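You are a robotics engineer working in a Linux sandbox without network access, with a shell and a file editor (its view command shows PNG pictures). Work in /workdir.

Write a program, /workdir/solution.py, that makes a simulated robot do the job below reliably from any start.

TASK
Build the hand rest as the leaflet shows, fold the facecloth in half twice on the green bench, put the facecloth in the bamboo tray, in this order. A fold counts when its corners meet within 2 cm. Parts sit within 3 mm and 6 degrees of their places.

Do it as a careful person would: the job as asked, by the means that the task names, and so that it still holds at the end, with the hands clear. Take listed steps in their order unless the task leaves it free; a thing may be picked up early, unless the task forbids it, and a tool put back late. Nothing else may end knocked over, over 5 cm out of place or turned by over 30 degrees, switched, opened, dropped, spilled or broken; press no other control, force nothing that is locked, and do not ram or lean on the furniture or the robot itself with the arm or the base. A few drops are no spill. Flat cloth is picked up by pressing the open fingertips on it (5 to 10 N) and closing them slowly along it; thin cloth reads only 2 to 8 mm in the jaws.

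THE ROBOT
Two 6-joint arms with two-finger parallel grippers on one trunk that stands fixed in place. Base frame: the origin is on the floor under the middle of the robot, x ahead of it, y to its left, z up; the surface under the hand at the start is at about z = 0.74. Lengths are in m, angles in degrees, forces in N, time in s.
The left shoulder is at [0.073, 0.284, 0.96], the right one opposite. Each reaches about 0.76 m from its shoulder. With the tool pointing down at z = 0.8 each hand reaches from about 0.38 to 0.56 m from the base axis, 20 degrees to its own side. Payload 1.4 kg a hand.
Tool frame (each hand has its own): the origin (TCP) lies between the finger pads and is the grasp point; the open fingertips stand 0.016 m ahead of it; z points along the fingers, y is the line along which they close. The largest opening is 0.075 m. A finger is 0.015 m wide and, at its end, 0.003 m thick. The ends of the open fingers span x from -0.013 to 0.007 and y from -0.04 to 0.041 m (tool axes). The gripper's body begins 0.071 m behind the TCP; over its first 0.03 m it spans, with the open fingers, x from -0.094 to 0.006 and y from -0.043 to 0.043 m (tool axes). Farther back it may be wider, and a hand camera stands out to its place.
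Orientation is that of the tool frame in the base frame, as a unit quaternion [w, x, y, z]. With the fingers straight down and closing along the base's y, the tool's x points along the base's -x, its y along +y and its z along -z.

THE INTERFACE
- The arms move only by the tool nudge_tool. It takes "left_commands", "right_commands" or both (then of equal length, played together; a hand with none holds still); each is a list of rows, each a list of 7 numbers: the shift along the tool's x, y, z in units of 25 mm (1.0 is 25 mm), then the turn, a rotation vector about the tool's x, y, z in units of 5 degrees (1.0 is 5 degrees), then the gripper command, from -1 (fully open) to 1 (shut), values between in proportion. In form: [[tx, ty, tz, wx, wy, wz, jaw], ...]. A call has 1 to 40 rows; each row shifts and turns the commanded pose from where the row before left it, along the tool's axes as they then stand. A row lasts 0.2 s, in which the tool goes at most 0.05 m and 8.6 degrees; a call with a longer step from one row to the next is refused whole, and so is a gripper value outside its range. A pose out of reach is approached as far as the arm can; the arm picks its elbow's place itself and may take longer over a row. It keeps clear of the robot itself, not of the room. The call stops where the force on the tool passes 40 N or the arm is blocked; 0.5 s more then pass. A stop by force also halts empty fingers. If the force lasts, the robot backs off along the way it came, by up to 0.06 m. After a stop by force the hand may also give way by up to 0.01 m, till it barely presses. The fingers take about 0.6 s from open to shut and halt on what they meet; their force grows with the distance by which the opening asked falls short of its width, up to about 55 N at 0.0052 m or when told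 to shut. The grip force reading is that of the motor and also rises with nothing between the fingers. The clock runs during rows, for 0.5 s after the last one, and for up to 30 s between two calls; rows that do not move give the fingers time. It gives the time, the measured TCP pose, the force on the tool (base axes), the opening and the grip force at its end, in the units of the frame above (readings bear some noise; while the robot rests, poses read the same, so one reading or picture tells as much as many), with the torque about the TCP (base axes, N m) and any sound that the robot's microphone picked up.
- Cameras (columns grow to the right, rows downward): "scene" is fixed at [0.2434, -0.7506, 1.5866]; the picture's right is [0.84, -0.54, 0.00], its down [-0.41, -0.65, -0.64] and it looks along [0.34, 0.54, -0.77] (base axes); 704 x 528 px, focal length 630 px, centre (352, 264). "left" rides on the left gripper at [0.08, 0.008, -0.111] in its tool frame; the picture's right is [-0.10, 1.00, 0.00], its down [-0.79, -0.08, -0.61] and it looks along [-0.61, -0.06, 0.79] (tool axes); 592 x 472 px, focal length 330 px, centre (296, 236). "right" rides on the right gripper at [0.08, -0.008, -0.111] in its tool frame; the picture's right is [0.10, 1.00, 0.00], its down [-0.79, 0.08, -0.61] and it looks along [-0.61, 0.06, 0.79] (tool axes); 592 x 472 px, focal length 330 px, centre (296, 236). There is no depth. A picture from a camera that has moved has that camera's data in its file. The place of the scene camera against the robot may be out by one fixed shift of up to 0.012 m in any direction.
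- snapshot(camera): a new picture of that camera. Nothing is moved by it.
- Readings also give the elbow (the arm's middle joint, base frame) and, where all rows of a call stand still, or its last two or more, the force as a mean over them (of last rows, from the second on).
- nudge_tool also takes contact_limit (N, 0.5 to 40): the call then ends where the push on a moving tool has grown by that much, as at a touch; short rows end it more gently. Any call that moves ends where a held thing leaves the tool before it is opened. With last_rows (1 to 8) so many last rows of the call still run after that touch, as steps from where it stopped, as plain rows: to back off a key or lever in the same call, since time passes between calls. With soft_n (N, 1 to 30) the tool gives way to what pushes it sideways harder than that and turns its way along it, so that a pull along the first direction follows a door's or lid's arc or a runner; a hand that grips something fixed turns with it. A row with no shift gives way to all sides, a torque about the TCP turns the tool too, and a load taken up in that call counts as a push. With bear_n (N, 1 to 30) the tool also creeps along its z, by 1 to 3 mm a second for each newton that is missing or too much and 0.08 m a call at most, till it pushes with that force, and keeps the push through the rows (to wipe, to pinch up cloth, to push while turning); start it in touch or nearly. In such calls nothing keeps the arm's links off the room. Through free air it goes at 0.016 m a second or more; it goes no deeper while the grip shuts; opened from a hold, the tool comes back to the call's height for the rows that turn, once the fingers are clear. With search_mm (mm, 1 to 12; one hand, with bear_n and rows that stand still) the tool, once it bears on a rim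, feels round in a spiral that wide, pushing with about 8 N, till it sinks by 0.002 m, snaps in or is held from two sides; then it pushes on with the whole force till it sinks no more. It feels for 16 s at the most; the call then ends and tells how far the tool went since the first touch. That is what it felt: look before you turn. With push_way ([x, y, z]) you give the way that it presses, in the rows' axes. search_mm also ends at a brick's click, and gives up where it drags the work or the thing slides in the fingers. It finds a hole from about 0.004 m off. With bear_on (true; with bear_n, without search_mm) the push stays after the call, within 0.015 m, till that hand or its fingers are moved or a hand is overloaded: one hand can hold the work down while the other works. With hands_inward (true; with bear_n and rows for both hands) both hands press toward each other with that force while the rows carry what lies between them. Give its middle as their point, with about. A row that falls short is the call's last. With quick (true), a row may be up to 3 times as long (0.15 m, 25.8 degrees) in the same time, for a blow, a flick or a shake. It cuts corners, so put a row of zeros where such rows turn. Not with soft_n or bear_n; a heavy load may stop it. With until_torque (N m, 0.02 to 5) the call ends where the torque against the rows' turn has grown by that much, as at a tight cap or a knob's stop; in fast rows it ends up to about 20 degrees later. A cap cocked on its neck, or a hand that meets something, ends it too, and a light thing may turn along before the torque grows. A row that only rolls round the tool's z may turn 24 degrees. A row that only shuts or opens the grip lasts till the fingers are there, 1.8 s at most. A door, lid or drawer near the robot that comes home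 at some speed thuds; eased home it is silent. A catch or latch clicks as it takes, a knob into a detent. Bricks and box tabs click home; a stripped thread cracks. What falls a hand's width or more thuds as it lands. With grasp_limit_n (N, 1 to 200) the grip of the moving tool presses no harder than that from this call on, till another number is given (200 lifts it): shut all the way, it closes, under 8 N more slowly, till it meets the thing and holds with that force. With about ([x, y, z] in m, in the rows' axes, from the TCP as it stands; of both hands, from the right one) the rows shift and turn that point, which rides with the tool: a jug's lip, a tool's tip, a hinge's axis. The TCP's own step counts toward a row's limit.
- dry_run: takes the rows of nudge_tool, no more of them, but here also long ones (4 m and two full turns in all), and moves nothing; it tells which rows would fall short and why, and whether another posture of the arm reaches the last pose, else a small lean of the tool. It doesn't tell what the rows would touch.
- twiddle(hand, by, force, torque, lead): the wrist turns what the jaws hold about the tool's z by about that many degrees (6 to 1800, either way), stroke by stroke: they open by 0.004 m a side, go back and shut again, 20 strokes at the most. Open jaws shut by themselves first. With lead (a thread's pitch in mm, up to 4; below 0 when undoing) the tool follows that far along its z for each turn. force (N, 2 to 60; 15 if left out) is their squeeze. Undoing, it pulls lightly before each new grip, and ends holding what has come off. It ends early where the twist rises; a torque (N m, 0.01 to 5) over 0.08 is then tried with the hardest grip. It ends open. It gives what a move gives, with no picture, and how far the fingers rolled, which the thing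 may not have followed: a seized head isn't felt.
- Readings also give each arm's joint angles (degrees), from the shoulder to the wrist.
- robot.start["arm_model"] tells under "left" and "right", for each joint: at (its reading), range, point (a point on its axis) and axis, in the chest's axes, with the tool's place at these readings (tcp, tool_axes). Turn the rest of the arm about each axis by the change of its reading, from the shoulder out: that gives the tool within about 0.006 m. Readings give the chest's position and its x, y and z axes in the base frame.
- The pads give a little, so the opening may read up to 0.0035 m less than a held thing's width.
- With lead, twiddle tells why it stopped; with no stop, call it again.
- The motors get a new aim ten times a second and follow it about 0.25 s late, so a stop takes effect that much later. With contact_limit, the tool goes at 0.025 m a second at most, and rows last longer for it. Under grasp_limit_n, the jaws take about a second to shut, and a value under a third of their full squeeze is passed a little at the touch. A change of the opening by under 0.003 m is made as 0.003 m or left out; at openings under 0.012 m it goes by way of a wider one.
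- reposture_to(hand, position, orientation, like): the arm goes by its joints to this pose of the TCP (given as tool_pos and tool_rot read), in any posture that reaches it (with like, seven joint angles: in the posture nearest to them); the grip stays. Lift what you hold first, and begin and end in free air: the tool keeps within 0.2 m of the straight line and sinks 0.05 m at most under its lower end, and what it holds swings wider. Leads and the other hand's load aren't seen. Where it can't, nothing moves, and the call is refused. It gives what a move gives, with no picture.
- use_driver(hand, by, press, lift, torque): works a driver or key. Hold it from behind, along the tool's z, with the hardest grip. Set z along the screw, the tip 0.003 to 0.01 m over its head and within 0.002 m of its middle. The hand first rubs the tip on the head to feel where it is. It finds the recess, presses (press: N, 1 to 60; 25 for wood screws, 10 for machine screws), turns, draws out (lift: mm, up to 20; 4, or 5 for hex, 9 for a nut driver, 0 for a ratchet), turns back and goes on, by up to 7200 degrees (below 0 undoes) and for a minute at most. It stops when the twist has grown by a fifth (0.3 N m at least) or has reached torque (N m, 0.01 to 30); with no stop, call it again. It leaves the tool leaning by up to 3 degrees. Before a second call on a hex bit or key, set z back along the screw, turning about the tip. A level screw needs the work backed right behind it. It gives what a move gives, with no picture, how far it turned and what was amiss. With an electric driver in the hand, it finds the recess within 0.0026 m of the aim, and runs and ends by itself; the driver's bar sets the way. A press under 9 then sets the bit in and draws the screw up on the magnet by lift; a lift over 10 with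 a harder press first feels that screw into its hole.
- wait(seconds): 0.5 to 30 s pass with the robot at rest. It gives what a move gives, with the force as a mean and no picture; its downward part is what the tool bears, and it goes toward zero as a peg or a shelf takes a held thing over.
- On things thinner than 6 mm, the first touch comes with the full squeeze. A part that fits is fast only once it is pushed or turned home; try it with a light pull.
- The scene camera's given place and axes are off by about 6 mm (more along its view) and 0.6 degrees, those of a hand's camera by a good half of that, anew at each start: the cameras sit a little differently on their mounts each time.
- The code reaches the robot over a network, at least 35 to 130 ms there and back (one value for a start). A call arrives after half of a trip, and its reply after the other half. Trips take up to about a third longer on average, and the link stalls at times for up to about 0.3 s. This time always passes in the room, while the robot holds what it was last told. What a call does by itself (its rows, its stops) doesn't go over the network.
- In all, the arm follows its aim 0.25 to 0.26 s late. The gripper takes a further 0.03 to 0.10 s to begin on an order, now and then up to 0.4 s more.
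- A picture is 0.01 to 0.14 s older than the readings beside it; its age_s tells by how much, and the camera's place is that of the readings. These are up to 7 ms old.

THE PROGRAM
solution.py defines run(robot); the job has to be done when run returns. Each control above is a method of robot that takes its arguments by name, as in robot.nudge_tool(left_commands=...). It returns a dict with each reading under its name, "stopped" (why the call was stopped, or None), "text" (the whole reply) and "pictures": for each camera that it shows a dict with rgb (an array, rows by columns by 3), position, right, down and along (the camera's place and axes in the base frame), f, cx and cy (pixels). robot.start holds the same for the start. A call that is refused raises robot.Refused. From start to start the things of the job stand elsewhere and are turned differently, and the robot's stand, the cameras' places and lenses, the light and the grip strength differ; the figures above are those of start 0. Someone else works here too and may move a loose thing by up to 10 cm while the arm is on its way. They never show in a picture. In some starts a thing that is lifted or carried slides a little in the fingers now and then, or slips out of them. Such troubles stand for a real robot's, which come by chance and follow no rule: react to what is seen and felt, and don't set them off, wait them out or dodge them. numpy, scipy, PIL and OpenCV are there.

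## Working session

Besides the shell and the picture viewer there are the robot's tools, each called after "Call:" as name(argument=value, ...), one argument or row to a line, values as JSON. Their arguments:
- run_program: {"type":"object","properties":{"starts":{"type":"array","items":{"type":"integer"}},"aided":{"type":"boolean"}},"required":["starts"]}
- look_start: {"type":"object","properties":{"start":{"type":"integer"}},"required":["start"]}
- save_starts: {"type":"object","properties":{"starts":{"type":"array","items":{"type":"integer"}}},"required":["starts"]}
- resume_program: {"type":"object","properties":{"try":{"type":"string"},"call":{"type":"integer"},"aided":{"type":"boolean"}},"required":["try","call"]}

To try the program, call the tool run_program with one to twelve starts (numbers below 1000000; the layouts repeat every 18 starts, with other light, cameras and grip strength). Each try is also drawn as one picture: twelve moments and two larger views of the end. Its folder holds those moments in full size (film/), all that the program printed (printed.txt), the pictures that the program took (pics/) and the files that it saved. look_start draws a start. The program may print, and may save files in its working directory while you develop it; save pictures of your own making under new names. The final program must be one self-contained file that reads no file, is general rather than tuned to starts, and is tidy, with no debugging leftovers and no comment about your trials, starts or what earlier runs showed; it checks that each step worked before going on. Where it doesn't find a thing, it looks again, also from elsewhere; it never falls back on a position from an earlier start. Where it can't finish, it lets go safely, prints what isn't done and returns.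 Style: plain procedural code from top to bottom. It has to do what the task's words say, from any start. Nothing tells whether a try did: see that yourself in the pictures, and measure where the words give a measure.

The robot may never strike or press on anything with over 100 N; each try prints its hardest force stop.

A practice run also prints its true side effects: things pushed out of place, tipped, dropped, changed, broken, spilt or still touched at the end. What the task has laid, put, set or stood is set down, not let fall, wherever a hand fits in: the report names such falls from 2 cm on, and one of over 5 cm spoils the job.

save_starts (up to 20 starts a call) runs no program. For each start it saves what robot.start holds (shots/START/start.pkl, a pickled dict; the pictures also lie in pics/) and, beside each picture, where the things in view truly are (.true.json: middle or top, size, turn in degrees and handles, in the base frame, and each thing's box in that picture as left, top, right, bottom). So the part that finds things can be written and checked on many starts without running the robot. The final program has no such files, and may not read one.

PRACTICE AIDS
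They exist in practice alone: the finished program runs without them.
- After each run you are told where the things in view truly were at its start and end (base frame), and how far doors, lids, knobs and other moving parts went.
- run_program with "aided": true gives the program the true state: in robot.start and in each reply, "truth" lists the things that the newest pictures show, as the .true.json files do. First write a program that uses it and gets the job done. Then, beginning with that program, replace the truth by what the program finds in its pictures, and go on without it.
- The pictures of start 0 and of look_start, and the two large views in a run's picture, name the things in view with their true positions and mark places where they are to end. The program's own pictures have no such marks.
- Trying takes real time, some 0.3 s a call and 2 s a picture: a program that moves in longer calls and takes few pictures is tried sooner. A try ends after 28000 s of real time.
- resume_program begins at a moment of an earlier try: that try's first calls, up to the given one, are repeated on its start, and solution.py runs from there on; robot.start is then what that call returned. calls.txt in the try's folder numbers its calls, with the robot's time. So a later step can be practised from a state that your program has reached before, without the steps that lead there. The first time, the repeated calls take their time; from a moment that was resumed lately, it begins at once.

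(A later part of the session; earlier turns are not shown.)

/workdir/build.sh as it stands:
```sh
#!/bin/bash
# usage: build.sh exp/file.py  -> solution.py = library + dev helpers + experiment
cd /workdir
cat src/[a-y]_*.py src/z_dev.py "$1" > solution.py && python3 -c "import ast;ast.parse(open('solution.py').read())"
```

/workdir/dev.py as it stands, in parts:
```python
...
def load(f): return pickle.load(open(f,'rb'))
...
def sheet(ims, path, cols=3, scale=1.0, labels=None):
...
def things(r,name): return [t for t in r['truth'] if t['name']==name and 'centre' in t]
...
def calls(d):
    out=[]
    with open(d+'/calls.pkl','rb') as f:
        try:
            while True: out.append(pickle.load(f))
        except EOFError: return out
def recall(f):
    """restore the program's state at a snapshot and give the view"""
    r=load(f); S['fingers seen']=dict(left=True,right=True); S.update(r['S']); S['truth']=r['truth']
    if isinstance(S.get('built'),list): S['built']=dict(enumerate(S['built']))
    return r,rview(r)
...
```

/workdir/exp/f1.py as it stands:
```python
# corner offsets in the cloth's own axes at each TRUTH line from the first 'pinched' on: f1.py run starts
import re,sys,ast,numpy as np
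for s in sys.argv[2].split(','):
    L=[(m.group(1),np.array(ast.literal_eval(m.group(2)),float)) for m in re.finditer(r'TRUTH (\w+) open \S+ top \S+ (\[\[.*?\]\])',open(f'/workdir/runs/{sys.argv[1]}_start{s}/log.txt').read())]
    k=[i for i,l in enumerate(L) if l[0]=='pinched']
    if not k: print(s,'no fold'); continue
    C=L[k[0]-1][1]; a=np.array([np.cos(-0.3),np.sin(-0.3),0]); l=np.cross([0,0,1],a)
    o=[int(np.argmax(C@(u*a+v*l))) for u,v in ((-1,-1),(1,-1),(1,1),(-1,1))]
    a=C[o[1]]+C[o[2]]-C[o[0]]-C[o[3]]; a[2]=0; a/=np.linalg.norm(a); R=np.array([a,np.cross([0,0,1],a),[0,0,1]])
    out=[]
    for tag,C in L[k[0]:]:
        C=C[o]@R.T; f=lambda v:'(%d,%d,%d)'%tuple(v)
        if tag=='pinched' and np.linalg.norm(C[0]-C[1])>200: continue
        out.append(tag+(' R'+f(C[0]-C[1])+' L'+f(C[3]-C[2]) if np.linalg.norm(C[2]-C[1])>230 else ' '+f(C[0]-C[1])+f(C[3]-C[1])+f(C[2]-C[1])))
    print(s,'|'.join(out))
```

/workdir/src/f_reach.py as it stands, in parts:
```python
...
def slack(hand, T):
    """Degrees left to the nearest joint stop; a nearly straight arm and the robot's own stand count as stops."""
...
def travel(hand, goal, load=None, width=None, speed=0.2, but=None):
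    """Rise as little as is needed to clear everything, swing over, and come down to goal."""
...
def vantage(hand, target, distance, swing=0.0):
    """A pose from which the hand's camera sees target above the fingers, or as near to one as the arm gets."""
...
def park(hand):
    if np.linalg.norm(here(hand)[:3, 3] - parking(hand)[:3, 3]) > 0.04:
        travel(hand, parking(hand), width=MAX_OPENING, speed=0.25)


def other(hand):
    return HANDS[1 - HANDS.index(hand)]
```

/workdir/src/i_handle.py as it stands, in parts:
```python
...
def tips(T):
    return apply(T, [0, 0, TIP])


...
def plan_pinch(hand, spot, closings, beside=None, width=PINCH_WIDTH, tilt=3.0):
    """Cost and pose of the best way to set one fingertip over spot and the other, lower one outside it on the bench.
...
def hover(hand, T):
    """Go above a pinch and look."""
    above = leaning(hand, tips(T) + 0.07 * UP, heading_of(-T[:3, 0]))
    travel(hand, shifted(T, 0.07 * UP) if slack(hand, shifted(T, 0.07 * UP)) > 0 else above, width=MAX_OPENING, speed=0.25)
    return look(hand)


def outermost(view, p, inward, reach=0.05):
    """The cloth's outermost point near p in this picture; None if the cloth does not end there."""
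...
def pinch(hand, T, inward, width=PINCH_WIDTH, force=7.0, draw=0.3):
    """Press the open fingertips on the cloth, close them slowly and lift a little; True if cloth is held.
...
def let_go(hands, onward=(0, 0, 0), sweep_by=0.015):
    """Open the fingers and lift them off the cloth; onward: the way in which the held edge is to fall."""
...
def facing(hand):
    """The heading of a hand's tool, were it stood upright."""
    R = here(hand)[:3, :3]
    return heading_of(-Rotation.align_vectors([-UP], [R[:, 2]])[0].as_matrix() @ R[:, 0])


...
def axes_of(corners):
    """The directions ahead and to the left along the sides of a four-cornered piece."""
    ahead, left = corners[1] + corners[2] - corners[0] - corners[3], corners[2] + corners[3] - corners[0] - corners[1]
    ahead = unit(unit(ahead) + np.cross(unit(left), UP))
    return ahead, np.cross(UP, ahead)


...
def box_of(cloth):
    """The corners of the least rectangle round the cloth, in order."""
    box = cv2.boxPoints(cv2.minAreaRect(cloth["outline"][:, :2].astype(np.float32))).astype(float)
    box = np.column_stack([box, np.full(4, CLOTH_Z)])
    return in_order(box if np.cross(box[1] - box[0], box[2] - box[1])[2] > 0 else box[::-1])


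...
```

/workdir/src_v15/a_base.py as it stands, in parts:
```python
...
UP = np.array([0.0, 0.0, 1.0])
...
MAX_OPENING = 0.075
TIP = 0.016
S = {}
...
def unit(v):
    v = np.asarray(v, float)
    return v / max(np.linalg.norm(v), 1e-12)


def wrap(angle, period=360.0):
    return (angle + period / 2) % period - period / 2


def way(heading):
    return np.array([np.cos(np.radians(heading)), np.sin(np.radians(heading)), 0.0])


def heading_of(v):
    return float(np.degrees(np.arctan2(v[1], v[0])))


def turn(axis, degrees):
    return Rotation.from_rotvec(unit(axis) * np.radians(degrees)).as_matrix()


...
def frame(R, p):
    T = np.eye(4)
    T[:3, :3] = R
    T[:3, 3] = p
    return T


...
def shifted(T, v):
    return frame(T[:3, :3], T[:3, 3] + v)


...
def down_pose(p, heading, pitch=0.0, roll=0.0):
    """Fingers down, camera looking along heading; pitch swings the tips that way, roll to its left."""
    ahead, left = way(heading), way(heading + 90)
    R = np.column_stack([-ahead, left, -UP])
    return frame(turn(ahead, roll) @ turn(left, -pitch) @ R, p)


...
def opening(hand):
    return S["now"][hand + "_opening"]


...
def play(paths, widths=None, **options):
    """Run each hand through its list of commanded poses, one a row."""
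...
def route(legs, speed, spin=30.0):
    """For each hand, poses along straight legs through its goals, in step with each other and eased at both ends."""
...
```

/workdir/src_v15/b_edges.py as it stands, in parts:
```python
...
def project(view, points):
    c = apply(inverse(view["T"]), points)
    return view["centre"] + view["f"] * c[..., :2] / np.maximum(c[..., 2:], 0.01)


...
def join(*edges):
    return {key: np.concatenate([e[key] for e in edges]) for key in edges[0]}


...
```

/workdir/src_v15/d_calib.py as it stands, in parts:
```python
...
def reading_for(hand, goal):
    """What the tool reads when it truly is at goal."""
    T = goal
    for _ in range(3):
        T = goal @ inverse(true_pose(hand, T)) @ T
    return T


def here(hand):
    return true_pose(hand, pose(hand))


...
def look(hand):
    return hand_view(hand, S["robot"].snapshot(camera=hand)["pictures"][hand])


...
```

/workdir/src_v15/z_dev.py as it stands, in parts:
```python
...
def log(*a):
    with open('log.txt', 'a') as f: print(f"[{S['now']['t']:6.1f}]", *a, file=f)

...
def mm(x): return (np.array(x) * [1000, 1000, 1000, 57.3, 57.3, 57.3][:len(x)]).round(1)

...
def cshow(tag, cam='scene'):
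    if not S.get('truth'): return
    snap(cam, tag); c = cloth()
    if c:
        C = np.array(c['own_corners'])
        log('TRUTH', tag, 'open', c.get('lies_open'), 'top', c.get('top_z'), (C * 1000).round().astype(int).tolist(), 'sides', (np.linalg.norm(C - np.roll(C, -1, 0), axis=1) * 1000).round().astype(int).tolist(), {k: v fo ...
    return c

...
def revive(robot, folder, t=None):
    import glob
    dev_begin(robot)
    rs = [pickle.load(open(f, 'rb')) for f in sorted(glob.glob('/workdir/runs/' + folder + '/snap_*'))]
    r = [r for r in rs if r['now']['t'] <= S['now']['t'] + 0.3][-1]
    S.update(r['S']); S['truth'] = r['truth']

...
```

```bash
cd /workdir; cat src/g_build.py
```

```text
# ---------------------------------------------------------------- the hand rest

GRIP_HEIGHT = dict(leg=0.010, bridge=0.0025, cushion=0.0045)
BRIDGE = 2


def locate_tray(hand, guesses, load=None):
    """Look where the tray is thought to be, and round about, till all of it is seen; calibrate the hand on it."""
    spots = list(guesses) + [np.array([x, y * np.sign(S["arm"][hand]["base"][1]), BENCH_Z])
                             for x, y in ((0.42, 0.3), (0.42, 0.05), (0.35, 0.5), (0.55, 0.2))]
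    for _ in range(8):
        if not spots:
            break
        travel(hand, vantage(hand, spots.pop(0), 0.40), load, MAX_OPENING if load is None else None)
        view = look(hand)
        fit = search_tray(view)
        log('locate', hand, fit['share'], fit['count'], fit['T'][:3, 3])  #dev
        if fit["share"] > 0.78 and fit["count"] > (250 if S["built"] else 330):
            moved = offset(tray(), fit["T"])
            if not S["bamboo"] or hand in S["bamboo"] or np.linalg.norm(moved[:2]) > 0.06 or abs(moved[5]) > 0.2:
                loosen(TRAY, np.eye(3), 0.0)
                S["x"][TRAY] = [*fit["T"][:2, 3], np.radians(heading_of(fit["T"][:3, 0]))]
            if see_tray(view, part_boxes(), fit["T"])["good"]:
                if hand not in S["bamboo"]:
                    note_bamboo(view)
                if hand in S["bamboo"]:
                    return view
        if fit["share"] > 0.7 and len(guesses) < 4:
            guesses = [*guesses, fit["T"][:3, 3]]
            spots.insert(0, fit["T"][:3, 3] + 0.03 * way(120 * len(guesses)))
    raise Unfinished("the tray was not found")


def find_tray(start):
    """First finding of the tray, beginning with what the pictures at the start suggest."""
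    views = [hand_view(hand, start["pictures"][hand]) for hand in HANDS] + [view_of(start["pictures"]["scene"])]
    fit = max((search_tray(view) for view in views), key=lambda fit: fit["merit"] + fit["count"] / 3000)
    hand = min(HANDS, key=lambda h: np.linalg.norm(fit["T"][:3, 3] - S["arm"][h]["base"]))
    park(other(hand))
    return locate_tray(hand, [fit["T"][:3, 3]])


def tray_view(hand, more=()):
    """A picture from where the hand is, set right by the tray; None if the tray is not where it was."""
    view = look(hand)
    fit = see_tray(view, part_boxes() + list(more))
    log('  tray', round(fit['share'], 2), fit['count'])  #dev
    return view if fit["good"] or fit["count"] < 60 else None


def overview(hand, swing=0.0, aside=(0, 0, 0), distance=0.36, more=()):
    if hand in S["bamboo"]:
        travel(hand, vantage(hand, tray()[:3, 3] + aside, distance, swing), width=MAX_OPENING)
        view = tray_view(hand, more)
        if view:
            return view
    return locate_tray(hand, [tray()[:3, 3]])


def note_parts(view):
    """Bring the list of loose parts up to date with a picture."""
    built = [(tray() @ part["T"], SIZE[part["kind"]]) for part in S["built"].values()]
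    for kind in SIZE:
        found = [dict(kind=kind, T=inverse(tray()) @ T) for T in find_parts(view, kind, built)]
        missed = [part for part in S["loose"] if part["kind"] == kind and
                  all(np.linalg.norm(part["T"][:3, 3] - new["T"][:3, 3]) > 0.035 for new in found)]
        left = sum(seat[0] == kind for index, seat in enumerate(SEATS) if index not in S["built"])
        S["loose"] = [part for part in S["loose"] if part["kind"] != kind] + (found + missed)[:left]
    log('  loose', [(p['kind'][0], mm(p['T'][:3, 3]).tolist(), round(float(p['T'][2, 2]), 1)) for p in S['loose']])  #dev


def loose_parts(hand, kind):
    """The known loose parts of this kind; while parts are missing, look for them from several sides."""
    looks = [(30, (0, 0, 0)), (-30, (0, 0, 0)), (35, 0.13 * way(-90)), (-35, 0.13 * way(90)), (0, 0.14 * way(180)), (0, 0.12 * way(0))]
    for count, (swing, aside) in enumerate(looks + [(None, None)]):
        parts = [part for part in S["loose"] if part["kind"] == kind]
        if parts and (count >= 2 or len(S["loose"]) + len(S["built"]) == len(SEATS)):
            return parts
        if swing is None:
            raise Unfinished("no loose %s was found" % kind)
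        note_parts(overview(hand, swing, aside))


def seat_pose(index):
    """Where a part is to sit; a cushion's place goes by the bridge as it was last seen."""
    kind, middle, _ = SEATS[index]
    if kind == "cushion" and BRIDGE in S["built"]:
        return tray() @ S["built"][BRIDGE]["T"] @ frame(np.eye(3), np.subtract(middle, SEATS[BRIDGE][1]))
    return tray() @ frame(np.eye(3), middle)


def likes(kind, T):
    """The poses that look the same as T and leave the part's y axis level."""
    if kind != "leg":
        return [T @ frame(turn(UP, yaw), 0) for yaw in (0, 180)]
    axis = T[:3, 2] * np.sign(T[2, 2] or 1)
    if axis[2] > 0.9:
        return [frame(np.column_stack([np.cross(y, axis), y, axis]), T[:3, 3])
                for y in (unit(np.cross(axis, way(yaw))) for yaw in range(0, 360, 15))]
    return [frame(np.column_stack([np.cross(y, z), y, z]), T[:3, 3])
            for z in (axis, -axis) for y in (unit(np.cross(UP, axis)), unit(np.cross(axis, UP)))]


def grip_on(kind, pitch):
    """The tool's pose in the frame of a part that it holds."""
    T = down_pose([0, 0, GRIP_HEIGHT[kind] + 0.012 * (abs(pitch) > 45)], 0, pitch)
    return shifted(T, 0.002 * T[:3, 0] - (0.008 - 0.002 * (kind == "leg")) * T[:3, 2])


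def jaws_for(kind):
    return min(SIZE[kind][1] + 0.022, MAX_OPENING)


def awkwardness(hand, T, width, boxes):
    """Cost of working at a pose: little reach or room left, a leaning tool, little of the tray in view."""
    lean = np.degrees(np.arccos(np.clip(-T[2, 2], -1, 1)))
    if lean > 66:
        return 1e4
    reach = min(slack(hand, T), slack(hand, shifted(T, 0.05 * UP)) + 2)
    if reach < -10:
        return 1e3 - reach
    room = clearance(apply(T, gripper_points(width)), boxes)
    c = apply(inverse(T @ S["mount"][hand]) @ tray(), TRAY_EDGES["p"][::6])
    u, v = (c[:, :2] / np.maximum(c[:, 2:], 0.01)).T
    seen = ((np.abs(u) < 0.88) & (v > -0.7) & (v < 0.4 * np.abs(u) - 0.1)).mean()
    return 15 * max(0, 9 - reach) + 3e4 * max(0, 0.002 - room) + lean / 2 + 0.05 * abs(joints(hand, T)[0][5]) + 40 * max(0, 0.4 - seen)


def plan_grip(hand, part, index):
    """The grip that best suits both taking the part and seating it: cost, the tool in the part's frame, the part."""
    kind, boxes, plans = part["kind"], obstacles(part), []
    T = tray() @ part["T"]
    for pitch in range(-25, 36, 5) if abs(T[2, 2]) > 0.9 else [-65, -60, -55, -50, 50, 55, 60, 65]:
        grip = grip_on(kind, pitch)
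        put = min(awkwardness(hand, G @ grip, SIZE[kind][1] + 0.012, boxes) for G in likes(kind, seat_pose(index)))
        plans += [(put + awkwardness(hand, P @ grip, jaws_for(kind), boxes), inverse(T) @ P @ grip, part) for P in likes(kind, T)]
    return min(plans, key=lambda plan: plan[0])


def follow_part(hand, part):
    """Look at a loose part from near by; False if it is no longer there."""
    view = tray_view(hand)
    if not view:
        return False
    doubt = spread(0.003, 0.003, 0.002, 2, 2, 3) if part.get("perched") else spread(0.004, 0.004, 0.0005, 0.3, 0.3, 3)
    fit = fit_part(view, part["kind"], tray() @ part["T"], doubt, part_boxes(part))
    log('  part', round(fit['share'], 2), fit['count'], round(fit['colour'], 2), mm(offset(tray() @ part['T'], fit['T'])), off_truth(part['kind'], fit['T']))  #dev
    if fit["good"]:
        part["T"] = inverse(tray()) @ fit["T"]
    return fit["good"]


def forget(part):
    S["loose"] = [known for known in S["loose"] if known is not part]


def holding(hand, kind):
    return SIZE[kind][1] - 0.009 < opening(hand) < SIZE[kind][1] + 0.004


def take_part(hand, part, grip):
    """Pick a part up; gives its pose in the tool's frame, or None if it was gone or is not held."""
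    kind = part["kind"]
    goal = lambda height=0.0: shifted(tray() @ part["T"] @ grip, height * UP)
    travel(hand, goal(0.05), width=jaws_for(kind))
    there = follow_part(hand, part)
    if there:
        correct(hand, goal(0.03))
        there = not correct(hand, goal())["stopped"]
        settle(hand, goal(), 0.002)
        there = there and follow_part(hand, part)
    forget(part)
    if there:
        settle(hand, goal(), 0.003)
        held = inverse(here(hand)) @ tray() @ part["T"]
        squared = Rotation.from_rotvec(np.cross(held[:3, :3] @ grip[:3, 1], [0, 1, 0])).as_matrix()
        set_jaws(hand, 0.0, 4)
        show('closed', hand)  #dev
        if holding(hand, kind):
            return frame(squared @ held[:3, :3], held[:3, 3] * [1, 0, 1])
        set_jaws(hand, jaws_for(kind), 3)
    go(hand, shifted(here(hand), 0.06 * UP), speed=0.1)
    return None


def in_hand(view, kind, held):
    """How the part lies in the fingers, and whether it has slid from where it was held."""
    tool, T = view["tool"], view["tool"] @ held
    edges = edges_of(kind, min(1.0, (opening(view["hand"]) + 0.0013) / SIZE[kind][1]))
    near = fit_edges(view, edges, T, in_axes(held[:3, :3], spread(0.001, 0.001, 0.001, 0.5, 0.7, 0.5)), scales=SCALES[2:])
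    far = best_fit(view, edges, T, in_axes(held[:3, :3], spread(0.007, 0.001, 0.007, 0.5, 8, 0.5)), (), 8, 0.95, (-0.5, 0.5, -1, 1))
    worth = [fit["share"] + colour_match(view, kind, fit["T"], []) for fit in (near, far)]
    slid = near["share"] < 0.65 and far["share"] > 0.7 and worth[1] > worth[0] + 0.25
    log('  hand', [(round(f['share'], 2), f['count'], round(w, 2), mm(np.kron(np.eye(2), held[:3, :3]) @ offset(T, f['T']))[[0, 2, 4]].tolist()) for f, w in zip((near, far), worth)], 'SLID' * int(slid), off_truth(kind, (far if slid else near)['T']))  #dev
    return inverse(tool) @ (far if slid else near)["T"], slid


def see_bridge(view, blockers):
    """Bring the seated bridge's pose up to date, for it has some play on its legs."""
    bridge, seat = S["built"][BRIDGE], seat_pose(BRIDGE)
    fit = best_fit(view, edges_of("bridge"), tray() @ bridge["T"], spread(0.001, 0.001, 0.0005, 0.2, 0.2, 0.4), blockers + part_boxes(bridge))
    log('  bridge', round(fit['share'], 2), fit['count'], mm(offset(seat, fit['T'])), off_truth('bridge', fit['T']))  #dev
    if fit["share"] > 0.6 and fit["count"] > 30 and np.linalg.norm(offset(seat, fit["T"])[:3]) < 0.005:
        bridge["T"] = inverse(tray()) @ fit["T"]


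def seat_part(hand, index, held):
    """Carry the part to its place and sink it in."""
    kind, _, depth = SEATS[index]
    if held[2, 2] > 0:
        held = held @ frame(turn([1, 0, 0], 180), 0)
    spin = inverse(seat_pose(index)) @ min(likes(kind, seat_pose(index)), key=lambda G: awkwardness(
        hand, G @ inverse(held), SIZE[kind][1] + 0.012, obstacles()))
    taken = held
    goal = lambda gap: shifted(seat_pose(index) @ spin @ inverse(held), (depth + gap) * UP)
    travel(hand, goal(0.016), apply(held, SURFACE[kind][::3]), speed=0.13)
    for attempt in range(4):
        for gap in (0.011, 0.007, 0.004):
            if not holding(hand, kind):
                return
            view = tray_view(hand, [(here(hand) @ held, SIZE[kind])])
            if not view:
                view = locate_tray(hand, [tray()[:3, 3]], apply(held, SURFACE[kind][::3]))
                travel(hand, goal(0.016), apply(held, SURFACE[kind][::3]), speed=0.13)
                continue
            held, slid = in_hand(view, kind, taken)
            taken = held if slid else taken
            if kind == "cushion":
                see_bridge(view, [(view["tool"] @ held, SIZE[kind])])
            correct(hand, goal(gap))
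        for _ in range(4):
            if np.linalg.norm((here(hand) @ held)[:2, 3] - seat_pose(index)[:2, 3]) > 0.0007:
                correct(hand, goal(0.003))
        log('  over', mm(offset(seat_pose(index) @ spin, here(hand) @ held)))  #dev
        if np.linalg.norm((here(hand) @ held)[:2, 3] - seat_pose(index)[:2, 3]) > 0.004 and attempt < 3:
            continue
        if attempt % 2 == 0:
            move(hand, shifted(S["aim"][hand], -(depth + 0.022) * UP), speed=0.03)
        else:
            play({hand: [S["aim"][hand]] * 5}, bear_n=12, search_mm=4, push_way=list(map(float, -pose(hand)[2, :3])))
        high = (here(hand) @ held)[2, 3] - seat_pose(index)[2, 3]
        show('pressed', hand); log('  high', round(high * 1000, 1), mm(offset(seat_pose(index) @ spin, here(hand) @ held)))  #dev
        ease_off(hand)
        show('eased', hand)  #dev
        if high < max(0.25 * depth, 0.002) or attempt == 3:
            return
        rise(hand, depth + 0.012 - high)


def misfit(view, index):
    """By how much the part's outline lies off its place in the picture (None if little of it is seen), and its pose."""
    kind, seat = SEATS[index][0], seat_pose(index)
    others = [(shifted(B, -0.0015 * UP), size) for B, size in part_boxes() if np.linalg.norm(B[:3, 3] - seat[:3, 3]) > 0.01]
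    others += [(tray() @ frame(np.eye(3), TRAY_BOXES[0][0]), TRAY_BOXES[0][1])]
    fit = fit_part(view, kind, seat, spread(0.003, 0.003, 0.003, 2.5, 2.5, 2), others)
    X, u, across, _ = seen_edges(view, edges_of(kind), fit["T"], others)
    if len(X) < 30:
        return None, fit["T"]
    shift = ((u - project(view, apply(seat @ inverse(fit["T"]), X))) * across).sum(1)
    off = np.percentile(np.abs(shift) * np.linalg.norm(X - view["T"][:3, 3], axis=1) / view["f"], 90)
    log('  sits', index, round(fit['share'], 2), fit['count'], round(fit['colour'], 2), mm(offset(seat, fit['T'])), 'off', round(off * 1000, 1), in_tray(kind))  #dev
    return off if fit["share"] > 0.6 and (fit["colour"] > 0.2 or fit["share"] > 0.8) else np.inf, fit["T"]


def inspect(hand, indices):
    """Look at these parts from the side of the rest; one that two pictures show out of place counts as loose again."""
    seat = seat_pose(BRIDGE)
    swing = wrap(heading_of(seat[:3, 1]) - heading_of(seat[:3, 3] - S["arm"][hand]["base"]), 180)
    swing = float(np.clip(swing, -45, 45))
    doubted = {index: [] for index in indices}
    for turned in (swing, 0.4 * swing - 25 * np.sign(swing or 1), 0.7 * swing):
        view = overview(hand, turned, 0.8 * (seat[:3, 3] - tray()[:3, 3]), 0.28)
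        if max(S["built"]) > BRIDGE:
            see_bridge(view, [])
        for index in list(doubted):
            off, T = misfit(view, index)
            if off is not None:
                doubted[index].append((off, T))
                if off < 0.0017:
                    del doubted[index]
        if all(len(sightings) >= 2 for sightings in doubted.values()):
            break
    for index, sightings in doubted.items():
        if sightings:
            off, T = min(sightings, key=lambda sighting: sighting[0])
            part = S["built"].pop(index)
            if np.isfinite(off):
                S["loose"].append(dict(part, T=inverse(tray()) @ T, perched=True))
    return view


def build_hand_rest(hand):
    for _ in range(14):
        missing = [index for index in range(len(SEATS)) if index not in S["built"]]
        if not missing:
            return
        index, kind = missing[0], SEATS[missing[0]][0]
        parts = loose_parts(hand, kind)
        parts = [part for part in parts if part.get("perched")] or parts
        cost, grip, part = min((plan_grip(hand, part, index) for part in parts), key=lambda plan: plan[0])
        log('=====', index, kind, hand, round(cost), mm(part['T'][:3, 3]), 'lean', np.degrees(np.arccos(min(1, -grip[2, 2]))).round())  #dev
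        if cost > 1000:
            forget(part)
            continue
        held = take_part(hand, part, grip)
        if held is not None:
            seat_part(hand, index, held)
            S["built"][index] = dict(kind=kind, T=inverse(tray()) @ seat_pose(index))
            set_jaws(hand, SIZE[kind][1] + 0.014, 3)
            rise(hand, 0.05)
            loosen(TRAY, np.diag([0.001, 0.001, 0.007]) ** 2)
            inspect(hand, [k for k in S["built"] if SEATS[k][0] == kind])
        if index not in S["built"] and not any(part.get("perched") for part in S["loose"]):
            note_parts(overview(hand))
    raise Unfinished("the hand rest is not complete")
```

```bash
cd /workdir; ls runs/019_start4 | grep snap | tail -24 | tr '\n' ' '; echo; python3 exp/f1.py 019 3,4,6,11,13; cat dev.py | head -60
```

```text
snap_025_left_hover.pkl snap_026_right_hover.pkl snap_027_scene_pinched.pkl snap_028_left_fold_over.pkl snap_029_right_fold_over.pkl snap_030_scene_over.pkl snap_031_scene_folded.pkl snap_032_left_survey.pkl snap_033_left_hover.pkl snap_034_scene_pinched.pkl snap_035_left_fold_over.pkl snap_036_scene_over.pkl snap_037_scene_folded.pkl snap_038_left_survey.pkl snap_039_right_hover.pkl snap_040_scene_pinched.pkl snap_041_scene_hang.pkl snap_042_scene_side0.pkl snap_043_left_survey.pkl snap_044_right_hover.pkl snap_045_scene_pinched.pkl snap_046_scene_hang.pkl snap_047_scene_side1.pkl snap_048_left_survey.pkl 
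3 over R(-20,4,19) L(-20,-9,15)|folded R(-1,7,7) L(-3,-3,9)|pinched R(-4,8,7) L(0,2,16)|over (-3,8,6)(-2,7,31)(0,27,17)|folded (-4,8,5)(-2,-7,9)(0,18,20)|pinched (-4,8,5)(0,-9,10)(3,17,20)|hang (-2,7,6)(-19,-7,158)(-8,-10,112)|side1 (-3,7,6)(-59,7,12)(11,73,5)|pinched (-3,7,6)(-47,5,8)(17,77,5)|hang (18,-1,4)(7,-25,57)(62,68,0)|side0 (21,-11,1)(12,-52,10)(68,37,2)
4 over R(-23,0,19) L(-22,-7,14)|folded R(-6,-7,5) L(0,-9,5)|pinched R(-7,-6,5) L(6,-8,13)|over (-7,-6,5)(1,4,35)(-1,12,31)|folded (-7,-6,4)(1,-9,9)(5,6,19)|pinched (-6,-6,4)(2,-9,8)(6,7,18)|hang (12,-14,5)(38,-19,13)(53,3,10)|side0 (11,-3,4)(14,0,11)(21,20,15)|pinched (11,0,11)(17,0,19)(24,8,19)|hang (8,0,7)(12,2,14)(18,6,15)|side1 (8,-7,4)(11,-3,10)(19,6,15)
6 over R(-18,2,17) L(-22,-4,14)|folded R(-2,5,10) L(-7,-5,12)|pinched R(-5,5,9) L(10,-10,22)|over (-3,4,7)(2,13,31)(-35,47,42)|folded (-3,4,6)(1,-3,11)(-7,20,36)|pinched (-4,4,6)(4,-3,10)(0,18,28)|hang (2,-8,23)(12,-19,21)(26,12,33)|side0 (-8,-10,4)(6,-18,3)(3,6,21)|pinched (-9,-9,6)(4,-12,22)(5,7,21)|hang (-8,-9,5)(-24,-13,188)(-22,9,186)|side1 (-8,-9,4)(0,0,8)(2,19,16)
11 over R(-23,1,15) L(-23,-4,18)|folded R(-6,-6,2) L(-6,-8,10)|pinched R(-7,-3,2) L(2,-5,12)|over (-7,-3,5)(0,39,40)(-21,62,22)|folded (-7,-3,3)(-9,-30,-1)(-3,-16,19)|pinched (-7,-4,-3)(-14,-31,-6)(0,-22,10)|hang (-5,-7,3)(-45,-57,162)(-30,-52,168)|side1 (-5,-8,3)(-9,-5,8)(0,-8,17)|pinched (-6,-8,3)(-9,-5,9)(-2,-8,17)|hang (-6,-15,19)(4,-8,28)(20,0,31)|side0 (8,-3,6)(8,-4,11)(10,0,19)
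13 over R(-19,-1,13) L(-24,-1,16)|folded R(-8,0,10) L(-5,-5,8)|pinched R(-9,3,10) L(-2,-9,29)|over (-8,3,7)(-7,32,49)(2,29,34)|folded (-8,3,5)(0,-14,3)(7,11,19)|pinched (-8,3,5)(0,-16,5)(6,7,17)|hang (-9,3,8)(-5,17,165)(-16,114,21)|side1 (-9,3,5)(-1,28,5)(-3,189,-1)|pinched (-9,3,7)(-3,26,7)(3,189,-4)|hang (-5,-1,4)(-23,-71,27)(43,-10,15)|side0 (-5,3,7)(15,-138,0)(55,-57,7)
import glob, pickle, json, sys, os
src=''.join(open(f).read() for f in sorted(glob.glob('/workdir/src/[a-y]_*.py')))
exec(compile(src,'lib','exec'))
np.set_printoptions(precision=4, suppress=True, linewidth=200)
def load(f): return pickle.load(open(f,'rb'))
def start(s): return load(f'/workdir/shots/{s}/start.pkl')
class _R: pass
_r=_R(); _r.start=start(0); begin(_r); start_filter(_r.start)
def sheet(ims, path, cols=3, scale=1.0, labels=None):
    h=max(i.shape[0] for i in ims); w=max(i.shape[1] for i in ims)
    rows=(len(ims)+cols-1)//cols
    M=np.zeros((rows*h,cols*w,3),np.uint8)
    for k,i in enumerate(ims):
        if i.ndim==2: i=np.dstack([i]*3)
        M[(k//cols)*h:(k//cols)*h+i.shape[0],(k%cols)*w:(k%cols)*w+i.shape[1]]=i
        if labels: cv2.putText(M,str(labels[k]),((k%cols)*w+4,(k//cols)*h+int(14/scale)),cv2.FONT_HERSHEY_SIMPLEX,0.45/scale,(255,255,0),max(1,int(1/scale)))
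    if scale!=1: M=cv2.resize(M,None,fx=scale,fy=scale,interpolation=cv2.INTER_AREA if scale<1 else cv2.INTER_CUBIC)
    cv2.imwrite(path,M[...,::-1])
def tframe(t): return frame(turn(UP,t['yaw']), t['centre'])
def things(r,name): return [t for t in r['truth'] if t['name']==name and 'centre' in t]
def rview(r):
    S['now']=r['now']
    return view_of(r['pic']) if r['cam']=='scene' else hand_view(r['cam'],r['pic'])
def restart(s):
    st=start(s) if isinstance(s,int) else s
    _r.start=st; begin(_r); start_filter(st)
def draw(v, items, k=2, rows=None, mask=False):
    im=cv2.resize(v['rgb'],None,fx=k,fy=k,interpolation=cv2.INTER_CUBIC)
    if mask:
        cs,_=cv2.findContours(cv2.resize(v['free'],None,fx=k,fy=k,interpolation=cv2.INTER_NEAREST),cv2.RETR_LIST,cv2.CHAIN_APPROX_NONE); cv2.drawContours(im,cs,-1,(255,0,255),1)
    for it in items:
        X,u,a,b=seen_edges(v,it[0],it[1],it[2] if len(it)>2 else [])
        for q in u: cv2.circle(im,tuple(np.round(((q+0.5)*k-0.5)*16).astype(int)),int(16*max(1,k/2)),it[3] if len(it)>3 else (0,60,255),-1,cv2.LINE_AA,4)
    return im[:int(rows*k)] if rows else im
NAME={'brass leg':'leg','walnut bridge':'bridge','wrist cushion':'cushion'}
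def calls(d):
    out=[]
    with open(d+'/calls.pkl','rb') as f:
        try:
            while True: out.append(pickle.load(f))
        except EOFError: return out
def recall(f):
    """restore the program's state at a snapshot and give the view"""
    r=load(f); S['fingers seen']=dict(left=True,right=True); S.update(r['S']); S['truth']=r['truth']
    if isinstance(S.get('built'),list): S['built']=dict(enumerate(S['built']))
    return r,rview(r)
def log(*a): pass
def mm(x): return (np.array(x)*[1000,1000,1000,57.3,57.3,57.3][:len(x)]).round(1)
def in_tray(k): return []
def off_truth(*a): return ''
def show(*a): pass
S.update(loose=[],built={},bamboo={})
```

```bash
cd /workdir; cat > exp/v10.py <<'EOF'
# close crops round the cloth of chosen snapshots: v10.py run starts pattern cols [size] ; env FROM=t
exec(open('/workdir/dev.py').read())
import re
ims=[];labels=[]; n=int(sys.argv[5]) if len(sys.argv)>5 else 260
for s in sys.argv[2].split(','):
    fs=sorted(glob.glob(f'/workdir/runs/{sys.argv[1]}_start{s}/snap_*'))
    k=[i for i,f in enumerate(fs) if os.environ.get('AFTER','zzz') in f]
    if k: fs=fs[k[int(os.environ.get('NTH',0))]+1:]
    fs=[f for f in fs if re.search(sys.argv[3],f)][:int(os.environ.get('MAX',99))]
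    for f in fs:
        r,v=recall(f); t=things(r,'facecloth') if r['truth'] else []
        m=np.array(t[0]['centre']) if t else r['S']['cloth']['middle']
        u=project(v,m[None])[0]; half=float(os.environ.get('HALF',0.13))*v['f']/np.linalg.norm(m-v['T'][:3,3])
        g=np.linspace(-half,half,n).astype(np.float32); X,Y=np.meshgrid(g+u[0],g+u[1])
        im=cv2.remap(v['rgb'],X.astype(np.float32),Y.astype(np.float32),cv2.INTER_CUBIC)
        ims.append(im); labels.append(f"{s} {os.path.basename(f)[9:-4]}")
    while len(ims)%int(sys.argv[4]) and not os.environ.get('FLOW'): ims.append(np.zeros_like(ims[0])); labels.append('')
sheet(ims,'/workdir/pics/a.png',int(sys.argv[4]),1.0,labels)
EOF
rm -f pics/a.png; AFTER=scene_folded MAX=5 HALF=0.15 python3 exp/v10.py 019 3,4,6,13 'pinched|over|folded|survey' 5 260
```

```text
(no output)
```

View /workdir/pics/a.png

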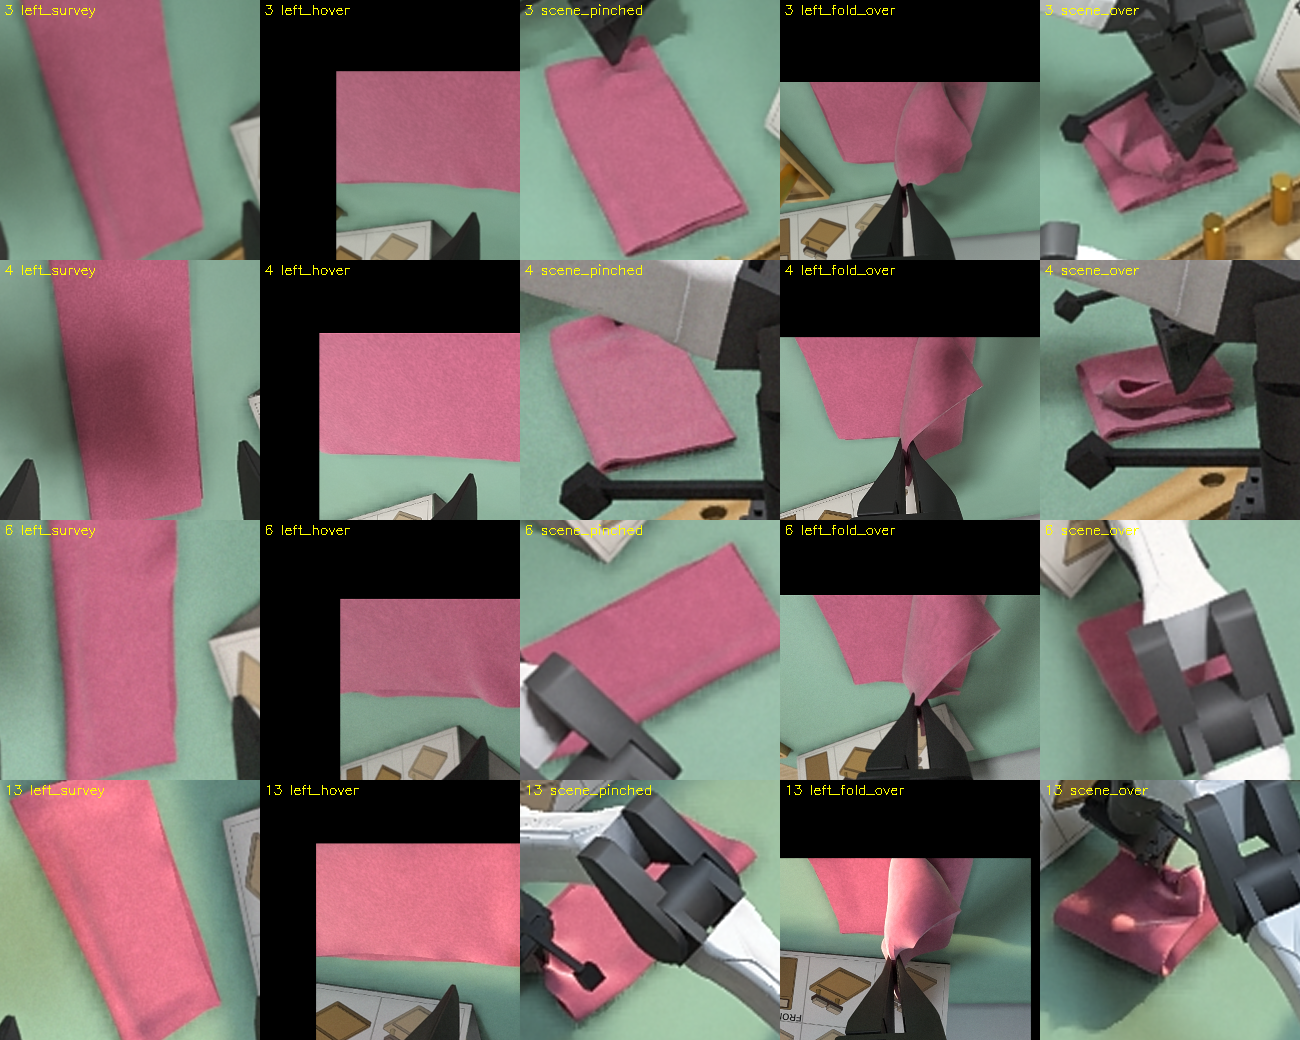

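```bash
cd /workdir; for s in 3 4 6 11 13; do python3 - <<EOF
import glob,pickle,re
fs=sorted(glob.glob('/workdir/runs/019_start$s/snap_*'))
k=[i for i,f in enumerate(fs) if 'scene_folded' in f][0]
while 'survey' in fs[k+1]: k+=1
t=pickle.load(open(fs[k],'rb'))['now']['t']
L=open('/workdir/runs/019_start$s/calls.txt').read().splitlines()
print($s,fs[k][-25:],t,[l[:60] for l in L if re.search(r'(\d+\.\d)',l) and abs(float(re.search(r'(\d+\.\d+)',l).group(1))-t)<2.5])
EOF
done; head -3 runs/019_start4/calls.txt; nproc; grep -n "def look" -A22 src/d_calib.py; grep -n "def here" -B2 -A22 src/d_calib.py
```

```text
3 /snap_036_left_survey.pkl 342.8 ['171 342.8 s nudge_tool', '172 342.9 s snapshot']
4 /snap_032_left_survey.pkl 312.7 ['146 312.7 s nudge_tool', '147 312.8 s snapshot']
6 /snap_024_left_survey.pkl 200.1 ['103 200.1 s nudge_tool', '104 200.2 s snapshot']
11 /snap_028_left_survey.pkl 247.6 ['125 247.6 s nudge_tool', '126 247.7 s snapshot']
13 /snap_034_left_survey.pkl 322.4 ['159 322.4 s nudge_tool', '160 322.5 s snapshot']
1 9.8 s nudge_tool
2 11.4 s nudge_tool
3 11.5 s snapshot
2
103:def look(hand):
104-    return hand_view(hand, S["robot"].snapshot(camera=hand)["pictures"][hand])
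105-
106-
107-def see_tray(view, blockers=(), start=None, need=0.7, tries=10):
108-    """Fit the tray in a hand's picture and learn from it."""
109-    hand = view["hand"]
110-    loosen(TRAY, np.diag([0.0002, 0.0002, 0.001]) ** 2)
111-    fit = learn(view, TRAY_EDGES, lambda x: inverse(true_pose(hand, view["read"], x) @ mount(hand, x)) @ tray(x),
112-                blockers, start, need, 0.007, tries)
113-    placed(view)
114-    return fit
115-
116-
117-def feel_bench(hand, height):
118-    """Learn from fingertips that bear on something at this height."""
119-    def tip_height(x):
120-        return apply(true_pose(hand, pose(hand), x), [0, 0, TIP])[2]
121-    H = np.array([tip_height(S["x"] + 1e-6 * e) - tip_height(S["x"]) for e in np.eye(len(S["x"]))]) / 1e-6
122-    gain = S["P"] @ H / (H @ S["P"] @ H + 0.004 ** 2)
123-    S["x"] = S["x"] + gain * (height - tip_height(S["x"]))
124-    S["P"] = S["P"] - np.outer(gain, H @ S["P"])
27-
28-
29:def here(hand):
30-    return true_pose(hand, pose(hand))
31-
32-
33-def mount(hand, x=None):
34-    return S["mount"][hand] @ nudge((S["x"] if x is None else x)[ARM[hand]][MOUNT])
35-
36-
37-def tray(x=None):
38-    px, py, yaw = (S["x"] if x is None else x)[TRAY]
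39-    return frame(turn(UP, np.degrees(yaw)), [px, py, BENCH_Z + TRAY_SIZE[2] / 2])
40-
41-
42-def loosen(part, doubt, keep=1.0):
43-    """Let a part of the filter's state fade toward zero and grow less sure."""
44-    S["x"][part] *= keep
45-    S["P"][part, :] *= keep
46-    S["P"][:, part] *= keep
47-    S["P"][part, part] += doubt
48-
49-
50-def sensitivity(place, x):
51-    """How the pose place(x) changes with each entry of the state."""
```

```bash
cd /workdir; cat >> src/z_dev.py <<'EOF'

def next_params():
    L = open('/workdir/exp/queue.txt').read().splitlines()
    open('/workdir/exp/queue.txt', 'w').write('\n'.join(L[1:]))
    P = eval('dict(' + L[0] + ')'); revive(P.pop('robot', None) or S['pending'], P['src']); log('PARAMS', L[0])
    return P
EOF
cat > exp/e15.py <<'EOF'

def rolled(hand, p, heading, onward, roll):
    """like leaning, with the fingertips swung back against onward by roll"""
    outward = heading_of(p - S["arm"][hand]["base"])
    upright = turn(np.cross(UP, onward), roll) @ down_pose(p, outward + np.clip(wrap(heading - outward), -105, 105), 0)[:3, :3]
    options = [turn(way(outward - 90), lean) @ upright for lean in [*range(0, 61, 2), *range(-2, -21, -2)]]
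    return max((frame(R, p - TIP * R[:, 2]) for R in options), key=lambda T: min(slack(hand, T), 6.0))

def fold2(cloth, across=0.075, depth=0.028, width=0.046, tilt=12, H=0.11, roll=0, short=0.024, low=0.016, speed=0.08, draw=0.45, sweep_by=0.015, **_):
    corners, hand = box_of(cloth), "left"
    ahead, left = axes_of(corners)
    park(other(hand))
    T = plan_pinch(hand, corners[2] - across * ahead - depth * left, [(heading_of(-left), 0)], width=width, tilt=tilt)[1]
    seen = outermost(hover(hand, T), corners[2], -unit(ahead + left))
    log('  end', None if seen is None else mm(seen - corners[2]))
    if not pinch(hand, shifted(T, seen - corners[2]), -left, width, 8, draw):
        return let_go([hand])
    cshow('pinched')
    start, heading = tips(here(hand)), facing(hand)
    grip = low * UP - (across - 0.004) * ahead + short * left
    end = corners[1] + grip
    def leg(us):
        return [reading_for(hand, rolled(hand, start + (end - start) * u + H * np.interp(u, [0, .4, .6, 1], [0, 1, 1, 0]) * UP, heading, -left, roll * u)) for u in us]
    play(route({hand: leg([0.1, 0.25, 0.4, 0.6])}, speed))
    seen = outermost(look(hand), corners[1], unit(left - ahead), 0.06); cshow('hang')
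    log('  mark', None if seen is None else mm(seen - corners[1])[:2], opening(hand))
    end = end if seen is None else seen + grip
    play(route({hand: leg([0.75, 0.9, 0.98])}, speed))
    for _ in range(2):
        play(route({hand: [shifted(S["aim"][hand], end - tips(here(hand)))]}, 0.04))
    log('  lean', (here(hand)[:3, 2] @ np.array([ahead, left]).T).round(2))
    cshow('over')
    let_go([hand], -left, sweep_by)
    return (corners[0] + corners[1]) / 2 + 0.075 * left

def run(robot):
    S['pending'] = robot
    P = next_params()
    middle = fold2(S['cloth'], **P)
    travel('left', vantage('left', middle, 0.33), width=MAX_OPENING, speed=0.25)
    S['tag'] = 'result'; look('left'); cshow('folded')
EOF
cat > exp/queue.txt <<'EOF'
src='019_start3'
src='019_start13'
EOF
./build.sh exp/e15.py
```

```text
(no output)
```

Call:
resume_program(
  try="019_start3",
  call=172,
  aided=true,
)

```text
start 3: the program ran to its end; ended at 376 s after 23 calls; force stops 0; side effects: none; picture: runs/020_start3/film.png
truly, at the start (base frame, m): walnut bridge middle [0.46, -0.278, 0.756], turned 173.0 degrees; brass leg middle [0.528, -0.144, 0.782], turned -8.0 degrees; brass leg middle [0.439, -0.132, 0.782], turned -8.0 degrees; wrist cushion middle [0.526, -0.209, 0.759], turned 170.0 degrees; wrist cushion middle [0.413, -0.194, 0.759], turned 174.0 degrees; facecloth middle [0.455, 0.152, 0.756], its own corners [[0.399, 0.205, 0.743], [0.347, 0.086, 0.753], [0.584, 0.103, 0.743], [0.496, 0.302, 0.746]], 45% lying open; green bench top [0.527, -0.003, 0.74], turned -90.0 degrees; bamboo tray top [0.467, -0.222, 0.747], turned 172.0 degrees; bamboo tray middle [0.463, -0.252, 0.751], turned 172.0 degrees
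truly, at the end (base frame, m): walnut bridge middle [0.46, -0.278, 0.756], turned 173.0 degrees; brass leg middle [0.528, -0.144, 0.782], turned -8.0 degrees; brass leg middle [0.439, -0.132, 0.782], turned -8.0 degrees; wrist cushion middle [0.526, -0.209, 0.759], turned 170.0 degrees; wrist cushion middle [0.413, -0.194, 0.759], turned 174.0 degrees; facecloth middle [0.489, 0.012, 0.754], its own corners [[0.535, -0.077, 0.753], [0.538, -0.069, 0.748], [0.54, -0.077, 0.743], [0.539, -0.053, 0.766]], 27% lying open; green bench top [0.527, -0.003, 0.74], turned -90.0 degrees; bamboo tray middle [0.463, -0.252, 0.751], turned 172.0 degrees; hand rest leaflet middle [0.73, -0.192, 0.873], turned -91.0 degrees
```

```bash
cd /workdir; ls runs | tail -3
```

```text
019_start4
019_start6
020_start3
```

```bash
cd /workdir; cat > exp/r1.py <<'EOF'
# results of resumed trials: r1.py first last  -> offsets and a sheet
exec(open('/workdir/dev.py').read())
import re,ast
ims=[];labels=[]; n=int(os.environ.get('N',230)); pat=os.environ.get('PAT','hang|over|result')
for run in range(int(sys.argv[1]),int(sys.argv[2])+1):
  for d in sorted(glob.glob('/workdir/runs/%03d_start*'%run)):
    txt=open(d+'/log.txt').read()
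    L=[(m.group(1),np.array(ast.literal_eval(m.group(2)),float)) for m in re.finditer(r'TRUTH (\w+) open \S+ top \S+ (\[\[.*?\]\])',txt)]
    a=np.array([np.cos(-0.3),np.sin(-0.3),0]); l=np.cross([0,0,1],a); R=np.array([a,l,[0,0,1]])
    out=[]
    for tag,C in L:
        if re.search(os.environ.get('TAGS','folded'),tag):
            C=C[np.argsort(L[-1][1][:,2])]; D=(C[1:]-C[0])@R.T
            out.append(tag+' '+''.join('(%d,%d,%d)'%tuple(v) for v in D)+' xy %d 3d %d'%(max(np.linalg.norm((p-q)[:2]) for p in C for q in C),max(np.linalg.norm(p-q) for p in C for q in C)))
    print(run,re.findall(r'PARAMS (.*)',txt)[0].replace("src='019_start","'"),'|',' | '.join(out),'|',re.findall(r'shut \w+ .* (\S+)\n',txt),re.findall(r'lean (.*)',txt),re.findall(r'NOTE (.*)',txt),re.findall(r'cut short: (.*)',txt) or '')
    for f in sorted(glob.glob(d+'/snap_*')):
        if not re.search(pat,f): continue
        r,v=recall(f); t=things(r,'facecloth') if r['truth'] else []
        m=np.array(t[0]['centre']) if t else r['S']['cloth']['middle']
        u=project(v,m[None])[0]; half=float(os.environ.get('HALF',0.125))*v['f']/np.linalg.norm(m-v['T'][:3,3])
        g=np.linspace(-half,half,n); X,Y=np.meshgrid(g+u[0],g+u[1])
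        im=cv2.remap(v['rgb'],X.astype(np.float32),Y.astype(np.float32),cv2.INTER_CUBIC)
        if 'result' in f:
            y=im.astype(np.float32).mean(2); im=np.clip(im+2.0*(y-cv2.GaussianBlur(y,(0,0),8))[...,None],0,255).astype(np.uint8)
        ims.append(im); labels.append(f"{run} {os.path.basename(f)[9:-4]}")
sheet(ims,'/workdir/pics/a.png',int(os.environ.get('COLS',6)),1.0,labels)
EOF
cat > exp/queue.txt <<'EOF'
src='019_start3', H=0.075
src='019_start3', roll=35
src='019_start3', H=0.14
EOF
```

```text
(no output)
```

Call:
resume_program(
  try="019_start3",
  call=172,
  aided=true,
)

```text
start 3: the program ran to its end; ended at 376 s after 24 calls; force stops 0; side effects: none; picture: runs/021_start3/film.png
truly, at the start (base frame, m): walnut bridge middle [0.46, -0.278, 0.756], turned 173.0 degrees; brass leg middle [0.528, -0.144, 0.782], turned -8.0 degrees; brass leg middle [0.439, -0.132, 0.782], turned -8.0 degrees; wrist cushion middle [0.526, -0.209, 0.759], turned 170.0 degrees; wrist cushion middle [0.413, -0.194, 0.759], turned 174.0 degrees; facecloth middle [0.455, 0.152, 0.756], its own corners [[0.399, 0.205, 0.743], [0.347, 0.086, 0.753], [0.584, 0.103, 0.743], [0.496, 0.302, 0.746]], 45% lying open; green bench top [0.527, -0.003, 0.74], turned -90.0 degrees; bamboo tray top [0.467, -0.222, 0.747], turned 172.0 degrees; bamboo tray middle [0.463, -0.252, 0.751], turned 172.0 degrees
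truly, at the end (base frame, m): walnut bridge middle [0.46, -0.278, 0.756], turned 173.0 degrees; brass leg middle [0.528, -0.144, 0.782], turned -8.0 degrees; brass leg middle [0.439, -0.132, 0.782], turned -8.0 degrees; wrist cushion middle [0.526, -0.209, 0.759], turned 170.0 degrees; wrist cushion middle [0.413, -0.194, 0.759], turned 174.0 degrees; facecloth middle [0.485, 0.02, 0.754], its own corners [[0.539, -0.06, 0.754], [0.536, -0.063, 0.749], [0.54, -0.069, 0.743], [0.522, -0.041, 0.774]], 27% lying open; green bench top [0.527, -0.003, 0.74], turned -90.0 degrees; bamboo tray middle [0.463, -0.252, 0.751], turned 172.0 degrees; hand rest leaflet middle [0.73, -0.192, 0.873], turned -91.0 degrees
```

Call:
resume_program(
  try="019_start3",
  call=172,
  aided=true,
)

```text
start 3: the program ran to its end; ended at 377 s after 23 calls; force stops 0; side effects: none; picture: runs/022_start3/film.png
truly, at the start (base frame, m): walnut bridge middle [0.46, -0.278, 0.756], turned 173.0 degrees; brass leg middle [0.528, -0.144, 0.782], turned -8.0 degrees; brass leg middle [0.439, -0.132, 0.782], turned -8.0 degrees; wrist cushion middle [0.526, -0.209, 0.759], turned 170.0 degrees; wrist cushion middle [0.413, -0.194, 0.759], turned 174.0 degrees; facecloth middle [0.455, 0.152, 0.756], its own corners [[0.399, 0.205, 0.743], [0.347, 0.086, 0.753], [0.584, 0.103, 0.743], [0.496, 0.302, 0.746]], 45% lying open; green bench top [0.527, -0.003, 0.74], turned -90.0 degrees; bamboo tray top [0.467, -0.222, 0.747], turned 172.0 degrees; bamboo tray middle [0.463, -0.252, 0.751], turned 172.0 degrees
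truly, at the end (base frame, m): walnut bridge middle [0.46, -0.278, 0.756], turned 173.0 degrees; brass leg middle [0.528, -0.144, 0.782], turned -8.0 degrees; brass leg middle [0.439, -0.132, 0.782], turned -8.0 degrees; wrist cushion middle [0.526, -0.209, 0.759], turned 170.0 degrees; wrist cushion middle [0.413, -0.194, 0.759], turned 174.0 degrees; facecloth middle [0.49, 0.026, 0.754], its own corners [[0.534, -0.061, 0.754], [0.536, -0.056, 0.748], [0.539, -0.063, 0.743], [0.522, -0.043, 0.765]], 27% lying open; green bench top [0.527, -0.003, 0.74], turned -90.0 degrees; bamboo tray middle [0.463, -0.252, 0.751], turned 172.0 degrees; hand rest leaflet middle [0.73, -0.192, 0.873], turned -91.0 degrees
```

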